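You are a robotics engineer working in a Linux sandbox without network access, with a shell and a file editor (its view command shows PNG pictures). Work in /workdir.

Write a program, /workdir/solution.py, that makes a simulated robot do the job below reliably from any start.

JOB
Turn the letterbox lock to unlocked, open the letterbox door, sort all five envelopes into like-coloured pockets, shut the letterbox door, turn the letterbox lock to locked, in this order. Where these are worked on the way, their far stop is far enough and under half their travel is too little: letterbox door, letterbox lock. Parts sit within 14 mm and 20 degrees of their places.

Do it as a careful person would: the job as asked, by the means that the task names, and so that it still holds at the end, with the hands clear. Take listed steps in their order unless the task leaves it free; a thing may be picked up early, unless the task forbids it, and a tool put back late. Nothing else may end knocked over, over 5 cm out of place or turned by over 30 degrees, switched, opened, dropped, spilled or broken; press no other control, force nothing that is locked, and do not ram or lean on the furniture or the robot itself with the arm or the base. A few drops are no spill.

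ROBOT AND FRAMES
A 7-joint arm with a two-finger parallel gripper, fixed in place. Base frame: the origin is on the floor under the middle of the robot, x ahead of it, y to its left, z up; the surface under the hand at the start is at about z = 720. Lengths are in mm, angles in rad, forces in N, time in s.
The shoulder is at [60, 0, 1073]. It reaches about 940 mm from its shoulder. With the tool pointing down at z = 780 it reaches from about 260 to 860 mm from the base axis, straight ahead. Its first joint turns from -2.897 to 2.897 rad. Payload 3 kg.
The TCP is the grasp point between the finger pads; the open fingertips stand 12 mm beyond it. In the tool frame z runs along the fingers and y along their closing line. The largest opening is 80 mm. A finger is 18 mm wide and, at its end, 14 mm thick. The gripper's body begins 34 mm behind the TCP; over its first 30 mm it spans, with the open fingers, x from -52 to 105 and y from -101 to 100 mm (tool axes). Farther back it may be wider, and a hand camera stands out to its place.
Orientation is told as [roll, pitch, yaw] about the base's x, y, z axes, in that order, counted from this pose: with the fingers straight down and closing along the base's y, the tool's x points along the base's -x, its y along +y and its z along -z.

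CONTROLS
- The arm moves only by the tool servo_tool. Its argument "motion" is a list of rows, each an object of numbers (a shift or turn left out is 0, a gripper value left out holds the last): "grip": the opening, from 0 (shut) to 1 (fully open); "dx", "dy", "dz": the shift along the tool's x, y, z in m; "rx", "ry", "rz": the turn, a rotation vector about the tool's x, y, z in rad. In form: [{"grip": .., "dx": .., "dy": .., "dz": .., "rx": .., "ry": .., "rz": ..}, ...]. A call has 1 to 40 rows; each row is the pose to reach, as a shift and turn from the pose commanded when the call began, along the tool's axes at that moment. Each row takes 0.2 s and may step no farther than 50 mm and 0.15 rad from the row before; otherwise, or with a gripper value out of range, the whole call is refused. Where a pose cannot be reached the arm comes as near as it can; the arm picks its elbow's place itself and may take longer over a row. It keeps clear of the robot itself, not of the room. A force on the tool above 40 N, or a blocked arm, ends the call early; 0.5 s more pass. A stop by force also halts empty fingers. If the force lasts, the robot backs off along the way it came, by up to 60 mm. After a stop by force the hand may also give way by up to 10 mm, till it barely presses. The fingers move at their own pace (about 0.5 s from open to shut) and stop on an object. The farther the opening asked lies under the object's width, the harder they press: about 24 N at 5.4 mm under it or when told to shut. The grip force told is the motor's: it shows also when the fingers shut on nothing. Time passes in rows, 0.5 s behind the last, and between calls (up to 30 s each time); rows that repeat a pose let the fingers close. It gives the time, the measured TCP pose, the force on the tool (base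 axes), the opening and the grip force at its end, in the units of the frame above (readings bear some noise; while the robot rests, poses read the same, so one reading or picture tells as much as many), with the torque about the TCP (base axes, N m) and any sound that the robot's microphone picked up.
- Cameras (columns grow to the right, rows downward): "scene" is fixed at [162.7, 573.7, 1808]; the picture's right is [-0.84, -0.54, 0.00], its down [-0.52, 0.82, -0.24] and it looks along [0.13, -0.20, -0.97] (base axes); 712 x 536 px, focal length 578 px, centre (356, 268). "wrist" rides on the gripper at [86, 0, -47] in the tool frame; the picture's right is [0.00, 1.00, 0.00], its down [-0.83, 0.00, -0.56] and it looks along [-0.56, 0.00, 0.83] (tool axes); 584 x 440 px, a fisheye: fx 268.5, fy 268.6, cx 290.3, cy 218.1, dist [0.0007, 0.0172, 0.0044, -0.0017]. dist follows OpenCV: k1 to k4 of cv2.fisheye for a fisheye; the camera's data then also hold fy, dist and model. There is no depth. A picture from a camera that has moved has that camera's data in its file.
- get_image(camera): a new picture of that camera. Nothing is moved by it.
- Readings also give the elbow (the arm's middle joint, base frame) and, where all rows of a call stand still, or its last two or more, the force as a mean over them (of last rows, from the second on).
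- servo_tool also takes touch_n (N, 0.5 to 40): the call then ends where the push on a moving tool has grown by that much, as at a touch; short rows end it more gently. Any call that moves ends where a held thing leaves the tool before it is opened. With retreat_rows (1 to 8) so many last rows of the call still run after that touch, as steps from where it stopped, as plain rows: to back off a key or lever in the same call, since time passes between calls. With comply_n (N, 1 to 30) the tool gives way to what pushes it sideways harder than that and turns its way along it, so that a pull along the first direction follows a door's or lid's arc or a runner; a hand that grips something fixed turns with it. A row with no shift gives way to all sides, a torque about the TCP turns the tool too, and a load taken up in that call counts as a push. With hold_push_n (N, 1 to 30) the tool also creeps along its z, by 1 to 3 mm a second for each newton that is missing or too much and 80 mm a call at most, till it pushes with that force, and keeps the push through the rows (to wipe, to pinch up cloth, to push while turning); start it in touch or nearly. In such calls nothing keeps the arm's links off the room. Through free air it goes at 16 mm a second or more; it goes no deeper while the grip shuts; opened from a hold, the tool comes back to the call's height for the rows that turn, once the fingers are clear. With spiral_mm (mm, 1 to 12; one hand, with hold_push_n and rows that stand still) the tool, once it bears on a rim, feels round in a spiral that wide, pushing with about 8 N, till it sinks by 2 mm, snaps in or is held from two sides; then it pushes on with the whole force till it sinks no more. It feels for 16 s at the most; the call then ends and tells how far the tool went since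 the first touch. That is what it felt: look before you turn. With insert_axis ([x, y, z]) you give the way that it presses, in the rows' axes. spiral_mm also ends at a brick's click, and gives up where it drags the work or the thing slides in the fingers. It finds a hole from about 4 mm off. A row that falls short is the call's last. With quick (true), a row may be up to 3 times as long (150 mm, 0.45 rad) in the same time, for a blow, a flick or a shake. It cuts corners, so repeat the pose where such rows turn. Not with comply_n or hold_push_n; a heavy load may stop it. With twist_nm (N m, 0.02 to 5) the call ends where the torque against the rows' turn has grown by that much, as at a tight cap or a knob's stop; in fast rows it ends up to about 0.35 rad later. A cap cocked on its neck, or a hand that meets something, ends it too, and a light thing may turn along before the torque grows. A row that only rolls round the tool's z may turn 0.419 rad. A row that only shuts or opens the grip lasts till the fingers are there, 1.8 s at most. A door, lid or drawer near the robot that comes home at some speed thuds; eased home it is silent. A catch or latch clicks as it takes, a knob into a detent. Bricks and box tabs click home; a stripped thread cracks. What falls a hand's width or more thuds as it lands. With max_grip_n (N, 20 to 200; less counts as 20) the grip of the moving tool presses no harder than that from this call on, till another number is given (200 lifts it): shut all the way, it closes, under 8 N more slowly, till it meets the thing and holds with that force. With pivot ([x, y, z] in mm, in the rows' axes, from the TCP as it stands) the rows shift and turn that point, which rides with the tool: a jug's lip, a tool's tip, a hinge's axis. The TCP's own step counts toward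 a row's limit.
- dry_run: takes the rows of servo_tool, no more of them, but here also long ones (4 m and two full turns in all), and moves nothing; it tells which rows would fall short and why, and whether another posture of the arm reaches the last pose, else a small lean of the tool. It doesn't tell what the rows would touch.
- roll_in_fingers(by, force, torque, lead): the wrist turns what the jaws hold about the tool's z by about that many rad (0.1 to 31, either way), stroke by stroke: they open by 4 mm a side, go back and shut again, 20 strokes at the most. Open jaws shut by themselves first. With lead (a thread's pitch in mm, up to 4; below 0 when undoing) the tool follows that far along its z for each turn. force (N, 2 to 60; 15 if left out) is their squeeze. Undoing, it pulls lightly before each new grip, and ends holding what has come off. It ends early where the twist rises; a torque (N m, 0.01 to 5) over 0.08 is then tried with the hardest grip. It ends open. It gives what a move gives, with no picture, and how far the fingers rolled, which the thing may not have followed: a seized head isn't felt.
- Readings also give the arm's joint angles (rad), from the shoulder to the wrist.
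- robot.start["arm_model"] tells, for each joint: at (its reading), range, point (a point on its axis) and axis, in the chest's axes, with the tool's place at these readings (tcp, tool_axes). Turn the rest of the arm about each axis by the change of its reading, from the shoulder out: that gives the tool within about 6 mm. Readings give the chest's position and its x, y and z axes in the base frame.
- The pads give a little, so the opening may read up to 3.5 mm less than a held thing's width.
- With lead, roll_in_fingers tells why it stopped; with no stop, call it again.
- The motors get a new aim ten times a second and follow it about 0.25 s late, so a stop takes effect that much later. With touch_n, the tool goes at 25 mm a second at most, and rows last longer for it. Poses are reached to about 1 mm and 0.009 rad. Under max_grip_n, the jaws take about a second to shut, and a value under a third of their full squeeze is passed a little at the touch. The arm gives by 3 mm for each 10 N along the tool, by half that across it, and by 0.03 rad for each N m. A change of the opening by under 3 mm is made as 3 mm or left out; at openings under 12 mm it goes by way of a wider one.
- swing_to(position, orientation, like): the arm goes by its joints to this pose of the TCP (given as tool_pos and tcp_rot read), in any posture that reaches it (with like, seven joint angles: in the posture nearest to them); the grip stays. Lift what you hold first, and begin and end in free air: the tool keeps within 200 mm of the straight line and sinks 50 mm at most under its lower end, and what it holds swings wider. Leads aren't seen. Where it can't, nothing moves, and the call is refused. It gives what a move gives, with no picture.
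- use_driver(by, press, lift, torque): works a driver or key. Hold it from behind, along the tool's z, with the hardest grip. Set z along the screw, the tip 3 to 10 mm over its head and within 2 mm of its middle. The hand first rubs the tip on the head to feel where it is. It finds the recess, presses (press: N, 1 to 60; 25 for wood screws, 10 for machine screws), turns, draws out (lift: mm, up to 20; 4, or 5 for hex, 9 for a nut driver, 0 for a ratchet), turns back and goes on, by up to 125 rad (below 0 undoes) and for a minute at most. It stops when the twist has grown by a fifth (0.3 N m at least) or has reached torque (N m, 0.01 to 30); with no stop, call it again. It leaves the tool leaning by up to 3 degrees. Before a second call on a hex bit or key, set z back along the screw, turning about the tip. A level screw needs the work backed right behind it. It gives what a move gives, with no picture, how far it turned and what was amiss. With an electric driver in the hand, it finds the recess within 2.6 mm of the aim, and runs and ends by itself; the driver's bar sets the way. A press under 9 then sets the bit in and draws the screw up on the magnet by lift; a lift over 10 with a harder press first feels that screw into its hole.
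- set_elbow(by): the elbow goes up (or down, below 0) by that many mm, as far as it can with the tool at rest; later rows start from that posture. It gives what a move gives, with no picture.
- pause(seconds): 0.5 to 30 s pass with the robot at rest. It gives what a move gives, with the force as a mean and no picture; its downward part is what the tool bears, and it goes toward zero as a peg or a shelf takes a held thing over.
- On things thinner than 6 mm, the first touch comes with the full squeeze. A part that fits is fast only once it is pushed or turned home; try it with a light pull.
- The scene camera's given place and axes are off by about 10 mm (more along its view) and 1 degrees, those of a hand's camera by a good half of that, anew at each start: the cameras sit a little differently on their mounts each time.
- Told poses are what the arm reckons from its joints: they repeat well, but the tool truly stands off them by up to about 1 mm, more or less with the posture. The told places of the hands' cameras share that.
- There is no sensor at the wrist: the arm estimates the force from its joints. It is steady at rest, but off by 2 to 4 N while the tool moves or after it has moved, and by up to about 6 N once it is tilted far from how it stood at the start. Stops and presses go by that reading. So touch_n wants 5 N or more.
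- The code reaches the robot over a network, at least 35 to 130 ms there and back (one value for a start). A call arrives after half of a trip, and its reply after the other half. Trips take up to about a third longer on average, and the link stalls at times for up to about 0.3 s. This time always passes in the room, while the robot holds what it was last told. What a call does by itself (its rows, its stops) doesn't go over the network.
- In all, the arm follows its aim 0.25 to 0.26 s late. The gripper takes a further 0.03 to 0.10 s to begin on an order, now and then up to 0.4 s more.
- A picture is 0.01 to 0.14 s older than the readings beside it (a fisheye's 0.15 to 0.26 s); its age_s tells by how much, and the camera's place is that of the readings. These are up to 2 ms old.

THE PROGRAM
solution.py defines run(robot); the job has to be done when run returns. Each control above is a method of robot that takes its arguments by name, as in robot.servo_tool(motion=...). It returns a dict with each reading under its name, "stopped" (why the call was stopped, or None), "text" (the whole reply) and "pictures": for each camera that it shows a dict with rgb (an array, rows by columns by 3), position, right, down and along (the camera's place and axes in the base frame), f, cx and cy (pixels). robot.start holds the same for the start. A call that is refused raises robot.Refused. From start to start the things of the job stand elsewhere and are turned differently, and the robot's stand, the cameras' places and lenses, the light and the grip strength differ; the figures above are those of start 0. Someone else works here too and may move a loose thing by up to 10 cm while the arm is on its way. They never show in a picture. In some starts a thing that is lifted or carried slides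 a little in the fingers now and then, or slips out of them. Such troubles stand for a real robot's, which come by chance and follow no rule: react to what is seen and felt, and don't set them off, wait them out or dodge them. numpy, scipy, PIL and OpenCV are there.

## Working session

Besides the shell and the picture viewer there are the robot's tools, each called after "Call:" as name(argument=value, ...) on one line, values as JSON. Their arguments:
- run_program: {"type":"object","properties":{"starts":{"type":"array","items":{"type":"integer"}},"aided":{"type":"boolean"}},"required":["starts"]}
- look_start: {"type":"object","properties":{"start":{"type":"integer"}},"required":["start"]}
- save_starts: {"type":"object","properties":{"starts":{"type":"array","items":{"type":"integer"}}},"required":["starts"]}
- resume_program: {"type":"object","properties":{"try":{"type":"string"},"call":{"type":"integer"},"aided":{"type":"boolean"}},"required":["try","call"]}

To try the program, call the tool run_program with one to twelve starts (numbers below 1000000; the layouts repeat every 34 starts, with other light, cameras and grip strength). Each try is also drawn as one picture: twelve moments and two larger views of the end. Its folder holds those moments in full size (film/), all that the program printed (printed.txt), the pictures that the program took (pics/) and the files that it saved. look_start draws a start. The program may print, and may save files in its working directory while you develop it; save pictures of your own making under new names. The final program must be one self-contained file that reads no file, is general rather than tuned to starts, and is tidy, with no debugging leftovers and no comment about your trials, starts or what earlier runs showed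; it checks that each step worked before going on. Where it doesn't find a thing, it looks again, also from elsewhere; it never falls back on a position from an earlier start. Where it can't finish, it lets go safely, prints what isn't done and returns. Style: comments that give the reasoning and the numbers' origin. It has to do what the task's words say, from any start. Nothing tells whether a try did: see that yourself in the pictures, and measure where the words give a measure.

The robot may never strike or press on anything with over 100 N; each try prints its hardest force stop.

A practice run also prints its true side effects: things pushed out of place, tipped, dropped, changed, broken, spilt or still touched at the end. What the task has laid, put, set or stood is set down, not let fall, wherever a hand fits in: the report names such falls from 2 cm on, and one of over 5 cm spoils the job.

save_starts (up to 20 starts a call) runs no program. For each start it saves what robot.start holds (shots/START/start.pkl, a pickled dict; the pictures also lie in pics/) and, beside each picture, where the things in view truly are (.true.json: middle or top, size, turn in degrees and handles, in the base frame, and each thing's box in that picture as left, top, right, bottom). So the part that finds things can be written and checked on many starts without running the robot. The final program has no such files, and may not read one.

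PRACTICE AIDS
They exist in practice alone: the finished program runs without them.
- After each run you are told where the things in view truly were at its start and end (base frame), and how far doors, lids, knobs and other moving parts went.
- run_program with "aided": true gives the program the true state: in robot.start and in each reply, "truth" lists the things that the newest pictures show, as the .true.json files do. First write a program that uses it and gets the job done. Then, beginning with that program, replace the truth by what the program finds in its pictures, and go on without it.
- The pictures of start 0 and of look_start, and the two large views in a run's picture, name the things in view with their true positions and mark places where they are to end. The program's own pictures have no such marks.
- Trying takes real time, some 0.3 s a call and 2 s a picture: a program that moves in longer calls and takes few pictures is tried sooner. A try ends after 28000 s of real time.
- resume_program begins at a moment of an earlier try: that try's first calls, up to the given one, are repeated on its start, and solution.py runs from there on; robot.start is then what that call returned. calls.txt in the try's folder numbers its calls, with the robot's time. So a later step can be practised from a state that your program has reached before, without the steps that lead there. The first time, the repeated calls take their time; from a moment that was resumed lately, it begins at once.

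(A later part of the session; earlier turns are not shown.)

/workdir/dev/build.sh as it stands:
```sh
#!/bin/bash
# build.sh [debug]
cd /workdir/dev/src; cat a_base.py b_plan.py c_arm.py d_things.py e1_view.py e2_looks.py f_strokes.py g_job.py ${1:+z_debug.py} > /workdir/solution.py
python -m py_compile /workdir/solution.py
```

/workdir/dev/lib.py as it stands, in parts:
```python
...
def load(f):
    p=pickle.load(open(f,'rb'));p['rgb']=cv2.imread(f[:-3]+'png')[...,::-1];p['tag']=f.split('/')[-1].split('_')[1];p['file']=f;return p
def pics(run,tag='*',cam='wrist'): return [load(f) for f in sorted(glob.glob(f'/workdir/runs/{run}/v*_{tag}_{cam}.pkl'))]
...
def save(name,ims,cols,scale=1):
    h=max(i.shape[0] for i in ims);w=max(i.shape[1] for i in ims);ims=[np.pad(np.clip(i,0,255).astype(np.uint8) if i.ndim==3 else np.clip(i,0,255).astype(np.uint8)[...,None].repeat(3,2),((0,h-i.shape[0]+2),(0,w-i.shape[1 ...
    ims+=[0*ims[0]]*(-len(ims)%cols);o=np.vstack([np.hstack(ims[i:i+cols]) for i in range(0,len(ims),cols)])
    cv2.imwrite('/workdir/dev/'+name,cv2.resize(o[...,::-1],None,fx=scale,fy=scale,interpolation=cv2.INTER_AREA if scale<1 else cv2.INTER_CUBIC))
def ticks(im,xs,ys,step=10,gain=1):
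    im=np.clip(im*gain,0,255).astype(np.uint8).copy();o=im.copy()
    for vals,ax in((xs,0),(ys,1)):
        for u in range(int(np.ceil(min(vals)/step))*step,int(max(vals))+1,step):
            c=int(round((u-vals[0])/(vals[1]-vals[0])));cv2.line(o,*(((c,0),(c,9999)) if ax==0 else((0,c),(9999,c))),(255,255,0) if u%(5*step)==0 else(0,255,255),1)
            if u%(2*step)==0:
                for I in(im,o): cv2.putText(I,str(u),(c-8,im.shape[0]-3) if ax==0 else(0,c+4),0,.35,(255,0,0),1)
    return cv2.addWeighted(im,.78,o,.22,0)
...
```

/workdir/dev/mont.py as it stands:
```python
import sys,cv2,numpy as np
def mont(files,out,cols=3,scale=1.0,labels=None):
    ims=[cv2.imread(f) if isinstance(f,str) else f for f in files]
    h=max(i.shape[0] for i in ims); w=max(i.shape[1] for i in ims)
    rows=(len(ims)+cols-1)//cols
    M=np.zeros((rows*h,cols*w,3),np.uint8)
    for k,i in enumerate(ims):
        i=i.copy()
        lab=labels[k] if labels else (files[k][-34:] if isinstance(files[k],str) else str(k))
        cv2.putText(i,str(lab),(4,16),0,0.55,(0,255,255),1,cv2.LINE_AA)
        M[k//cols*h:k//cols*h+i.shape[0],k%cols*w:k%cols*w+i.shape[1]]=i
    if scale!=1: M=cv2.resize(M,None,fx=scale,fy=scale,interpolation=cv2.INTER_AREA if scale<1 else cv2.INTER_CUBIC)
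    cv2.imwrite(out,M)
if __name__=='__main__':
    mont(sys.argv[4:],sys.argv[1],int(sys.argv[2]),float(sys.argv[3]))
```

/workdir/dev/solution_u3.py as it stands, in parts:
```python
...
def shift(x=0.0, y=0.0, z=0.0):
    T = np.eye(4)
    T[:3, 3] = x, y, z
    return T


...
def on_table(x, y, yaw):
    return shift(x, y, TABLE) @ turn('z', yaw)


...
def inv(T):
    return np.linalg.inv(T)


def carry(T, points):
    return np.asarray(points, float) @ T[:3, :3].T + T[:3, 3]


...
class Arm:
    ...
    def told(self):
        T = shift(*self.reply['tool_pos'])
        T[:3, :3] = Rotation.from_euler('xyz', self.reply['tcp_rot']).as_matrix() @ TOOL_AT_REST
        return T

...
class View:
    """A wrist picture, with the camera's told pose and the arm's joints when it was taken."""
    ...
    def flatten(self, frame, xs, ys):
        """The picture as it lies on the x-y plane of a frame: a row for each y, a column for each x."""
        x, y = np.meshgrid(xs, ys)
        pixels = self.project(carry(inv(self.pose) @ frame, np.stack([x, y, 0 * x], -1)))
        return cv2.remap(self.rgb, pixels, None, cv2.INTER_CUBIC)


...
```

Call:
resume_program(try="052_start125", call=164)

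```text
start 125: the program ran to its end; ended at 280 s after 2 calls; force stops 1, the hardest at 40 N; side effects: post red is still touched; picture: runs/053_start125/film.png
truly, at the start (base frame, mm): letterbox lock middle [428.0, 635.0, 863.0], turned to 0.0 degrees (shut 0.0, open 90.0); letterbox door middle [376.0, 677.0, 858.0], turned to 0.0 degrees (shut 0.0, open 112.0); sorting rack middle [658.0, 499.0, 776.0], turned -162.0 degrees; brown envelope middle [418.0, 708.0, 832.0], turned -135.0 degrees; red envelope middle [409.0, 354.0, 781.0], turned -44.0 degrees; purple envelope middle [364.0, 309.0, 781.0], turned -44.0 degrees; orange envelope middle [431.0, 377.0, 781.0], turned -44.0 degrees; teal envelope middle [387.0, 332.0, 781.0], turned -44.0 degrees; letter stand middle [395.0, 341.0, 738.0], turned -44.0 degrees; black key middle [411.0, 629.0, 863.0], turned 45.0 degrees; letterbox middle [407.0, 709.0, 866.0], turned -45.0 degrees
truly, at the end (base frame, mm): letterbox lock middle [183.0, 673.0, 855.0], turned to 88.4 degrees (shut 0.0, open 90.0); letterbox door middle [235.0, 703.0, 858.0], turned to 112.0 degrees (shut 0.0, open 112.0); sorting rack middle [658.0, 499.0, 776.0], turned -162.0 degrees; brown envelope middle [417.0, 708.0, 832.0], turned -135.0 degrees; red envelope middle [647.0, 514.0, 796.0], turned -162.0 degrees; purple envelope middle [364.0, 309.0, 781.0], turned -44.0 degrees; orange envelope middle [431.0, 378.0, 781.0], turned -44.0 degrees; teal envelope middle [387.0, 332.0, 781.0], turned -44.0 degrees; rubber stamp middle [742.0, 227.0, 759.0], turned -57.0 degrees; letterbox middle [406.0, 708.0, 866.0], turned -45.0 degrees; letter stand middle [396.0, 341.0, 738.0], turned -44.0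 degrees; ink pad middle [877.0, 205.0, 728.0], turned -41.0 degrees
truly, parts that move: letterbox lock turns from 0 (shut) to 90 (open) degrees: 0 at the start, 0 to 88.4 on the way, 88.4 at the end; letterbox door turns from 0 (shut) to 112 (open) degrees: 0 at the start, 0 to 112 on the way, 112 at the end
time_s: 278.7
tool_pos: [649.5, 512.9, 826.6]
tcp_rot: [0.122, 0.0, 0.313]
wrist_force: [0.4, -0.1, -1.6]
mean force: [0.04, -0.2, 2.77]
wrist_torque: [0.13, 0.06, -0.05]
opening: 9.2
grasp_force: 0.0
stops so far: 1, the hardest at 40 N
stopped in row 2: the force on the tool passed its limit at 40 N (the readings are from after the stop); the commanded pose is now the measured one
```

Call:
resume_program(try="052_start142", call=157)

```text
start 142: the program ran to its end; ended at 262 s after 2 calls; force stops 0; side effects: none; picture: runs/054_start142/film.png
truly, at the start (base frame, mm): letterbox door middle [318.0, 712.0, 858.0], turned to 0.0 degrees (shut 0.0, open 112.0); sorting rack middle [603.0, 531.0, 776.0], turned -19.0 degrees; red envelope middle [422.0, 410.0, 781.0], turned -32.0 degrees; purple envelope middle [387.0, 356.0, 781.0], turned -32.0 degrees; orange envelope middle [439.0, 437.0, 781.0], turned -32.0 degrees; teal envelope middle [404.0, 383.0, 781.0], turned -32.0 degrees; black key middle [327.0, 653.0, 863.0], turned 17.0 degrees; letter stand middle [411.0, 394.0, 738.0], turned -32.0 degrees; letterbox middle [361.0, 725.0, 866.0], turned -73.0 degrees
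truly, at the end (base frame, mm): letterbox lock middle [149.0, 805.0, 855.0], turned to 89.3 degrees (shut 0.0, open 90.0); letterbox door middle [209.0, 806.0, 858.0], turned to 112.0 degrees (shut 0.0, open 112.0); sorting rack middle [603.0, 531.0, 776.0], turned -19.0 degrees; brown envelope middle [370.0, 721.0, 832.0], turned -164.0 degrees; red envelope middle [421.0, 408.0, 781.0], turned -32.0 degrees; purple envelope middle [388.0, 356.0, 781.0], turned -32.0 degrees; orange envelope middle [439.0, 437.0, 781.0], turned -32.0 degrees; teal envelope middle [405.0, 383.0, 781.0], turned -32.0 degrees; letter stand middle [412.0, 394.0, 738.0], turned -32.0 degrees; letterbox middle [361.0, 726.0, 866.0], turned -74.0 degrees; rubber stamp middle [742.0, 297.0, 759.0], turned -57.0 degrees
truly, parts that move: letterbox door turns from 0 (shut) to 112 (open) degrees: 0 at the start, 0 to 112 on the way, 112 at the end; letterbox lock turns from 0 (shut) to 90 (open) degrees: 89.3 at the start, 89.3 to 89.3 on the way, 89.3 at the end
time_s: 260.5
tool_pos: [419.1, 409.4, 850.7]
tcp_rot: [0.005, 0.004, 2.583]
wrist_force: [0.5, 0.7, -1.5]
mean force: [0.46, 0.79, -1.53]
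wrist_torque: [-0.07, 0.06, -0.27]
opening: 11.9
grasp_force: 0.0
```

Call:
resume_program(try="052_start142", call=234)

```text
start 142: the program ran to its end; ended at 379 s after 2 calls; force stops 1, the hardest at 40 N; side effects: post orange is still touched; picture: runs/055_start142/film.png
truly, at the start (base frame, mm): letterbox door middle [318.0, 712.0, 858.0], turned to 0.0 degrees (shut 0.0, open 112.0); sorting rack middle [603.0, 531.0, 776.0], turned -19.0 degrees; red envelope middle [422.0, 410.0, 781.0], turned -32.0 degrees; purple envelope middle [387.0, 356.0, 781.0], turned -32.0 degrees; orange envelope middle [439.0, 437.0, 781.0], turned -32.0 degrees; teal envelope middle [404.0, 383.0, 781.0], turned -32.0 degrees; black key middle [327.0, 653.0, 863.0], turned 17.0 degrees; letter stand middle [411.0, 394.0, 738.0], turned -32.0 degrees; letterbox middle [361.0, 725.0, 866.0], turned -73.0 degrees
truly, at the end (base frame, mm): letterbox lock middle [149.0, 805.0, 855.0], turned to 89.3 degrees (shut 0.0, open 90.0); letterbox door middle [209.0, 806.0, 858.0], turned to 112.0 degrees (shut 0.0, open 112.0); sorting rack middle [603.0, 531.0, 776.0], turned -19.0 degrees; brown envelope middle [370.0, 721.0, 832.0], turned -164.0 degrees; red envelope middle [593.0, 506.0, 796.0], turned -19.0 degrees; purple envelope middle [602.0, 537.0, 806.0], turned -19.0 degrees; orange envelope middle [439.0, 438.0, 781.0], turned -32.0 degrees; teal envelope middle [405.0, 384.0, 781.0], turned -32.0 degrees; letter stand middle [412.0, 395.0, 738.0], turned -32.0 degrees; letterbox middle [361.0, 726.0, 866.0], turned -74.0 degrees; rubber stamp middle [742.0, 297.0, 759.0], turned -57.0 degrees
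truly, parts that move: letterbox door turns from 0 (shut) to 112 (open) degrees: 0 at the start, 0 to 112 on the way, 112 at the end; letterbox lock turns from 0 (shut) to 90 (open) degrees: 89.3 at the start, 89.3 to 89.3 on the way, 89.3 at the end
time_s: 377.9
tool_pos: [405.5, 460.3, 811.1]
tcp_rot: [0.045, 0.0, 2.578]
wrist_force: [-0.1, 0.2, 0.0]
mean force: [0.33, -0.76, 3.51]
wrist_torque: [0.12, -0.1, -0.16]
opening: 3.1
grasp_force: 0.0
stops so far: 1, the hardest at 40 N
stopped in row 1: the force on the tool passed its limit at 40 N (the readings are from after the stop); the commanded pose is now the measured one
```

```bash
cd /workdir/dev; ./build.sh; cmp ../solution.py solution_u3.py && echo restored; python - <<'EOF'
import cv2,glob,numpy as np
ims=[cv2.imread(sorted(glob.glob(d+'/pics/*_wrist.png'))[-1]) for d in sorted(glob.glob('/workdir/runs/05[345]*'))]
cv2.imwrite('m1.png',np.hstack(ims))
EOF
```

```text
restored
```

View /workdir/dev/m1.png

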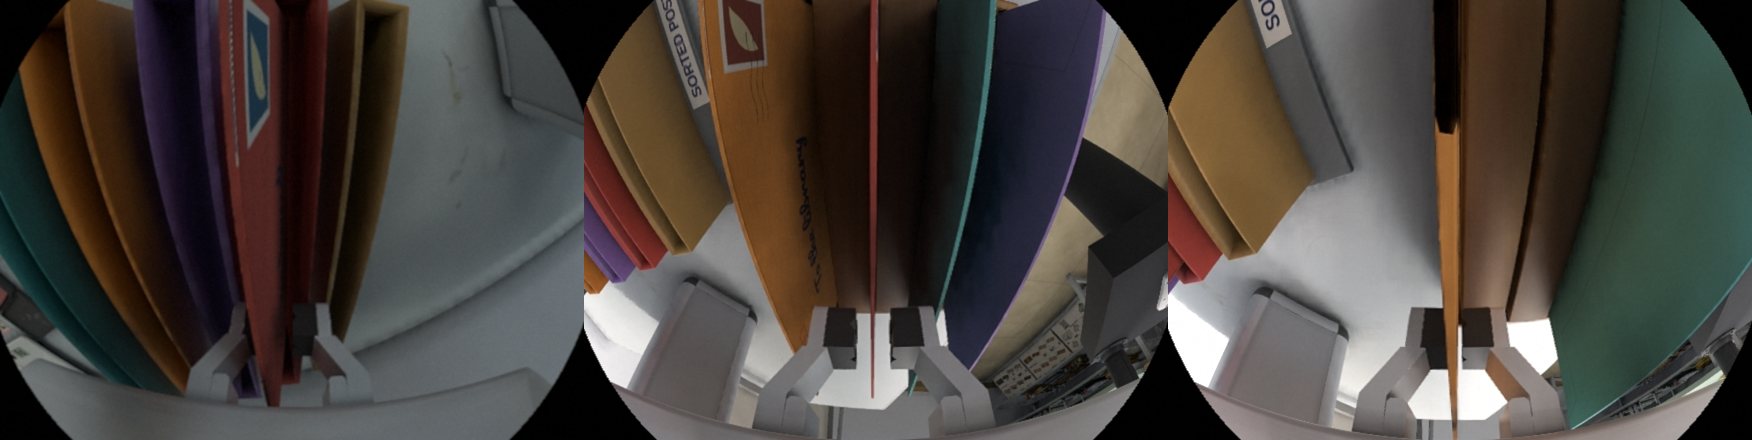

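```bash
cd /workdir/dev
cat > w1.py <<'EOF'
exec(open('lib.py').read())
ims=[]
for run in('042_start44','043_start55','043_start60','043_start66','042_start49','047_start108'):
    P=pics(run,'survey');c=[p for p in pics(run) if 'calib' not in p['tag'] and 'survey' not in p['tag']][0]
    vc=View(c,c['q']);mount=inv(c['hand']@inv(c['T'])@vc.told)@c['pose']
    st=[p['truth']['rubber stamp'] for p in pics(run) if 'rubber stamp' in p['truth']][0]
    print(run,st['centre'],st['yaw'],[k for k in pics(run)[-1]['truth']][9:])
    for p in P[:2]:
        v=View(p,p['q']);v.pose=v.told@mount
        xs,ys=np.arange(-900,900,4.),np.arange(0,900,4.)
        ims.append(ticks(v.flatten(on_table(0,0,-45),xs,ys),xs,ys,100,1.2)[::-1])
save('m1.png',ims,3)
EOF
python w1.py
```

```text
042_start44 [778.0, 121.0, 759.0] -57.0 ['rubber stamp', 'letterbox', 'brown envelope', 'ink pad']
043_start55 [672.0, 227.0, 759.0] -57.0 ['brown envelope', 'rubber stamp', 'ink pad', 'pink envelope', 'letterbox lock', 'letter scale', 'letter scale tare button', 'pen', 'pencil', 'pen pot']
043_start60 [778.0, 262.0, 759.0] -57.0 ['letterbox lock', 'letter stand', 'rubber stamp', 'ink pad', 'pink envelope']Traceback (most recent call last):
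  File "/workdir/dev/w1.py", line 4, in <module>
    P=pics(run,'survey');c=[p for p in pics(run) if 'calib' not in p['tag'] and 'survey' not in p['tag']][0]
                           ~~~~~~~~~~~~~~~~~~~~~~~~~~~~~~~~~~~~~~~~~~~~~~~~~~~~~~~~~~~~~~~~~~~~~~~~~~~~~~^^^
IndexError: list index out of range
```

View /workdir/dev/m1.png

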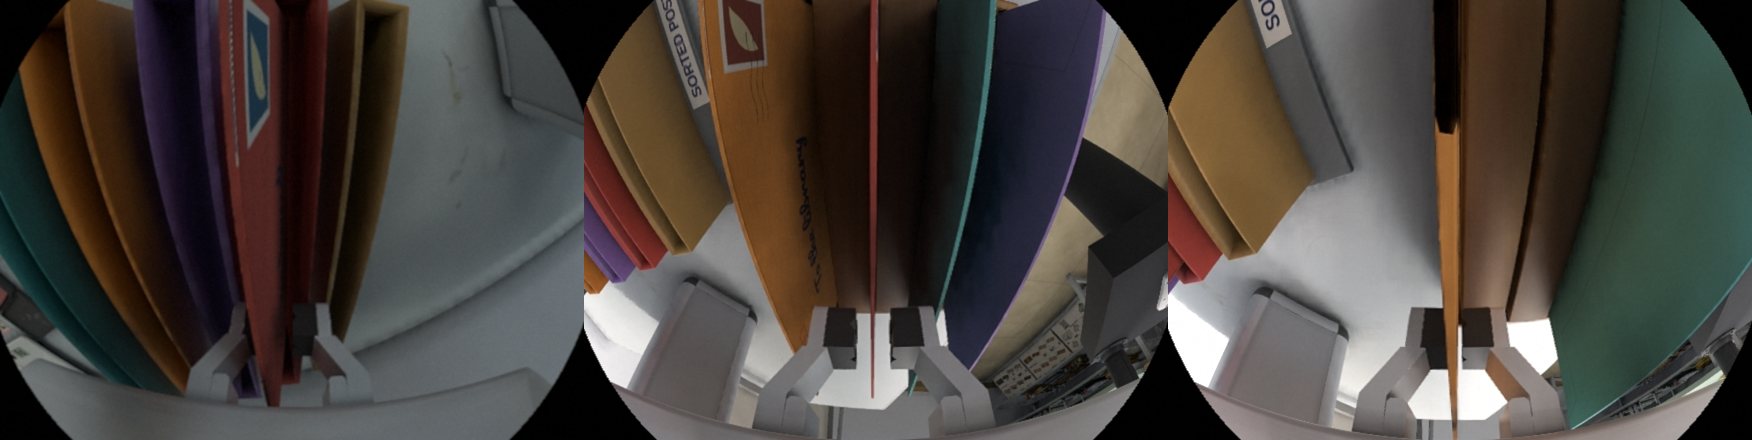

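```bash
cd /workdir/dev; ls -d ../runs/04[23]* | xargs -n1 basename | tr '\n' ' '; sed -i "s/'043_start66','042_start49'/'043_start64','042_start47'/" w1.py; python w1.py
```

```text
042_start25 042_start40 042_start43 042_start44 042_start45 042_start47 042_start48 042_start49 042_start50 042_start51 042_start52 042_start53 043_start54 043_start55 043_start56 043_start57 043_start58 043_start59 043_start60 043_start61 043_start62 043_start63 043_start64 043_start65 042_start44 [778.0, 121.0, 759.0] -57.0 ['rubber stamp', 'letterbox', 'brown envelope', 'ink pad']
043_start55 [672.0, 227.0, 759.0] -57.0 ['brown envelope', 'rubber stamp', 'ink pad', 'pink envelope', 'letterbox lock', 'letter scale', 'letter scale tare button', 'pen', 'pencil', 'pen pot']
043_start60 [778.0, 262.0, 759.0] -57.0 ['letterbox lock', 'letter stand', 'rubber stamp', 'ink pad', 'pink envelope']
043_start64 [778.0, 191.0, 759.0] -57.0 ['brown envelope', 'letterbox', 'rubber stamp', 'ink pad', 'letter scale', 'pink envelope']
042_start47 [778.0, 121.0, 759.0] -57.0 ['brown envelope', 'letterbox lock', 'rubber stamp', 'ink pad', 'letter scale', 'pink envelope', 'letter scale tare button']
047_start108 [742.0, 297.0, 759.0] -57.0 ['letterbox', 'brown envelope', 'rubber stamp', 'ink pad', 'pink envelope']
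```

View /workdir/dev/m1.png

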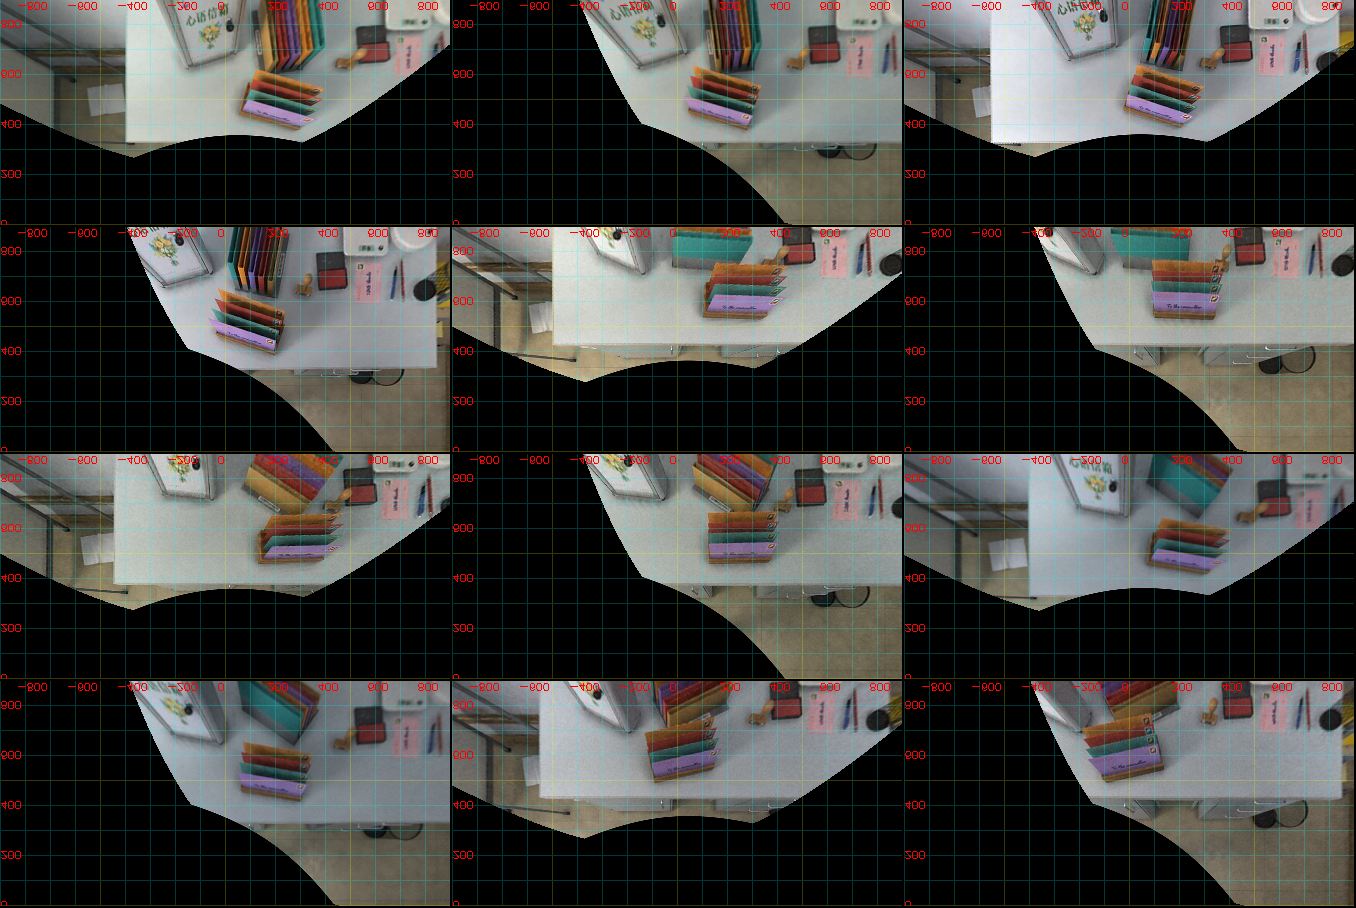

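```bash
cd /workdir/dev; cat > w2.py <<'EOF'
exec(open('lib.py').read())
import json
for f in glob.glob('/workdir/runs/04[0-9]*/v*_wrist.pkl')[::7]:
    t=pickle.load(open(f,'rb'))['truth']
    d=[k for k in t if 'drawer' in k or 'desk' in k]
    if d and 'rubber stamp' in t:
        s=t['rubber stamp']['centre'];E=inv(on_table(0,0,-45)@shift(y=(s[0]+s[1])/2**.5-305.7))
        print([(k,carry(E,t[k]['centre']),[carry(E,h) for h in t[k].get('handles',[])]) for k in d]);break
ims=[]
for s in(0,2,7,19,28,32):
    p=pickle.load(open(f'/workdir/shots/{s}/start.pkl','rb'))['pictures']['scene']
    xs,ys=np.arange(-400,400,2.),np.arange(-400,400,2.);x,y=np.meshgrid(xs,ys)
    P=(np.stack([x,y,0*x+740],-1)-p['position'])@np.c_[p['right'],p['down'],p['along']]
    ims.append(ticks(cv2.remap(np.asarray(p['rgb']),np.float32(P[...,:2]/P[...,2:]*p['f']+[p['cx'],p['cy']]),None,1),xs,ys,50,1.6))
save('m1.png',ims,3)
EOF
python w2.py
```

```text
(no output)
```

View /workdir/dev/m1.png

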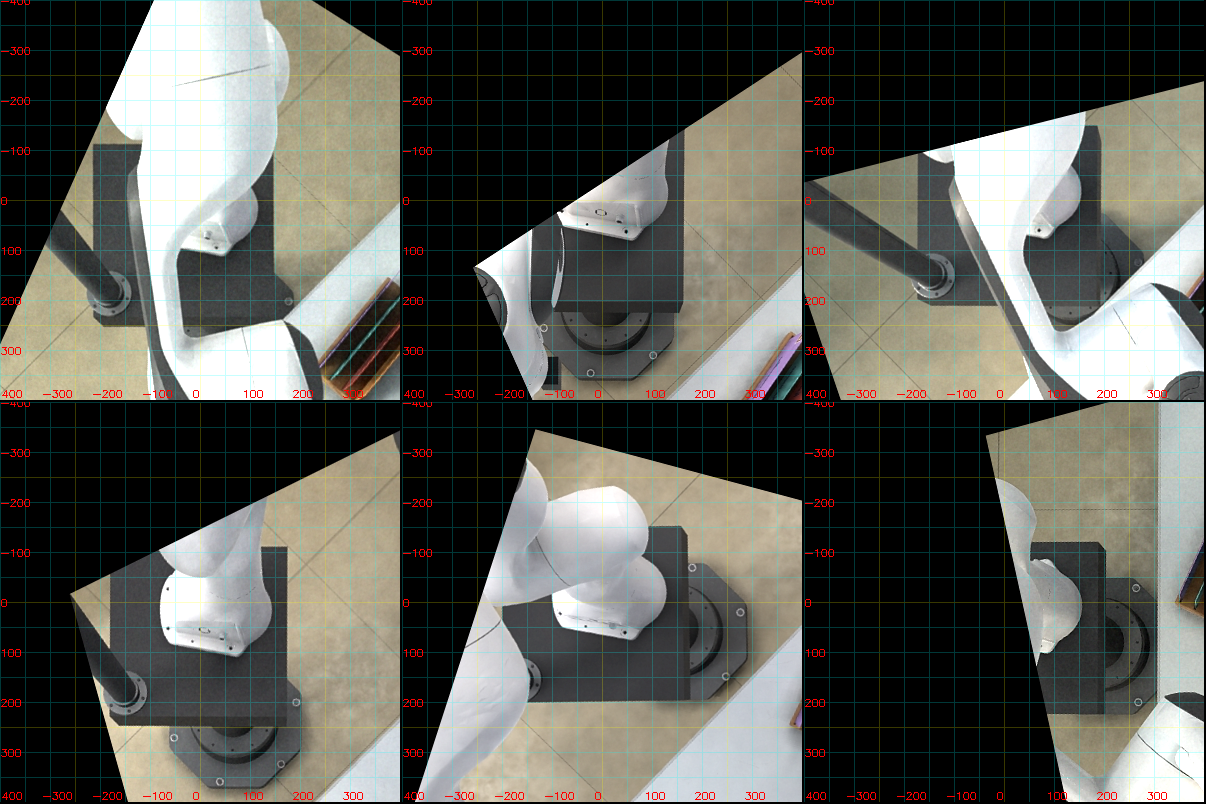

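```bash
cd /workdir; ls; ls dev; cmp solution.py dev/solution_u3.py && echo same; wc -l dev/src/*
```

```text
__pycache__
dev
pics
runs
shots
solution.py
start0
build.sh
cal.pkl
cal.py
cal32.npy
d1.py
d2.pkl
d2.py
d3.py
d4.py
d5.npy
d5.py
d6.py
d7.py
dev_hand_room.txt
e1.py
e2.py
e3.py
e4.py
e5.py
e6.py
e7.py
ed.py
f1.py
f2.py
f3.py
fail28.pkl
fail7.pkl
fail8.pkl
g1.py
g2.py
g3.py
g4.py
g5.py
g6.py
g7.py
g8.py
gen.py
geo.py
geo2.py
geolib.py
k1.py
k2.py
keys.pkl
kin.py
layouts.py
lib.py
m1.png
m2.png
mkres.py
mock.py
mont.py
o1.txt
o2.txt
off.py
p1.py
p2.py
p3.py
p4.py
p5.py
p6.py
p7.py
rep.py
s1.py
s10.py
s11.py
s12.py
s13.py
s14.py
s15.py
s16.py
s17.py
s18.py
s19.py
s2.py
s3.py
s4.py
s5.py
s6.py
s7.py
s8.pkl
s8.py
s9.py
solution_u1.py
solution_u2.py
solution_u3.py
src
src_old10
src_old11
src_old12
src_old13
src_old7
src_old9
t1.py
t10.py
t2.py
t3.py
t4.py
t5.py
t6.py
t7.py
t8.py
t9.py
tab.py
u1.py
u2.py
u3.py
v1.py
v2.py
v3.py
v4.py
v5.py
v6.py
vis.py
w1.py
w10.py
w11.py
w12.py
w2.py
w3.py
w4.py
w5.py
w6.py
w7.py
w8.py
w9.py
x1.py
x2.py
x3.py
xa.py
xb.sh
xh.py
xlib.py
xplan.py
y1.py
y2.py
y3.py
y4.py
y5.py
y6.py
y7.py
y8.py
z1.py
z2.py
z3.py
z4.py
z5.py
z6.py
z7.py
z8.pkl
z8.py
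z9.py
same
   96 dev/src/a_base.py
  213 dev/src/b_plan.py
  111 dev/src/c_arm.py
   65 dev/src/d_things.py
  152 dev/src/e1_view.py
  143 dev/src/e2_looks.py
  149 dev/src/f_strokes.py
  561 dev/src/g_job.py
   83 dev/src/z_debug.py
 1573 total
```

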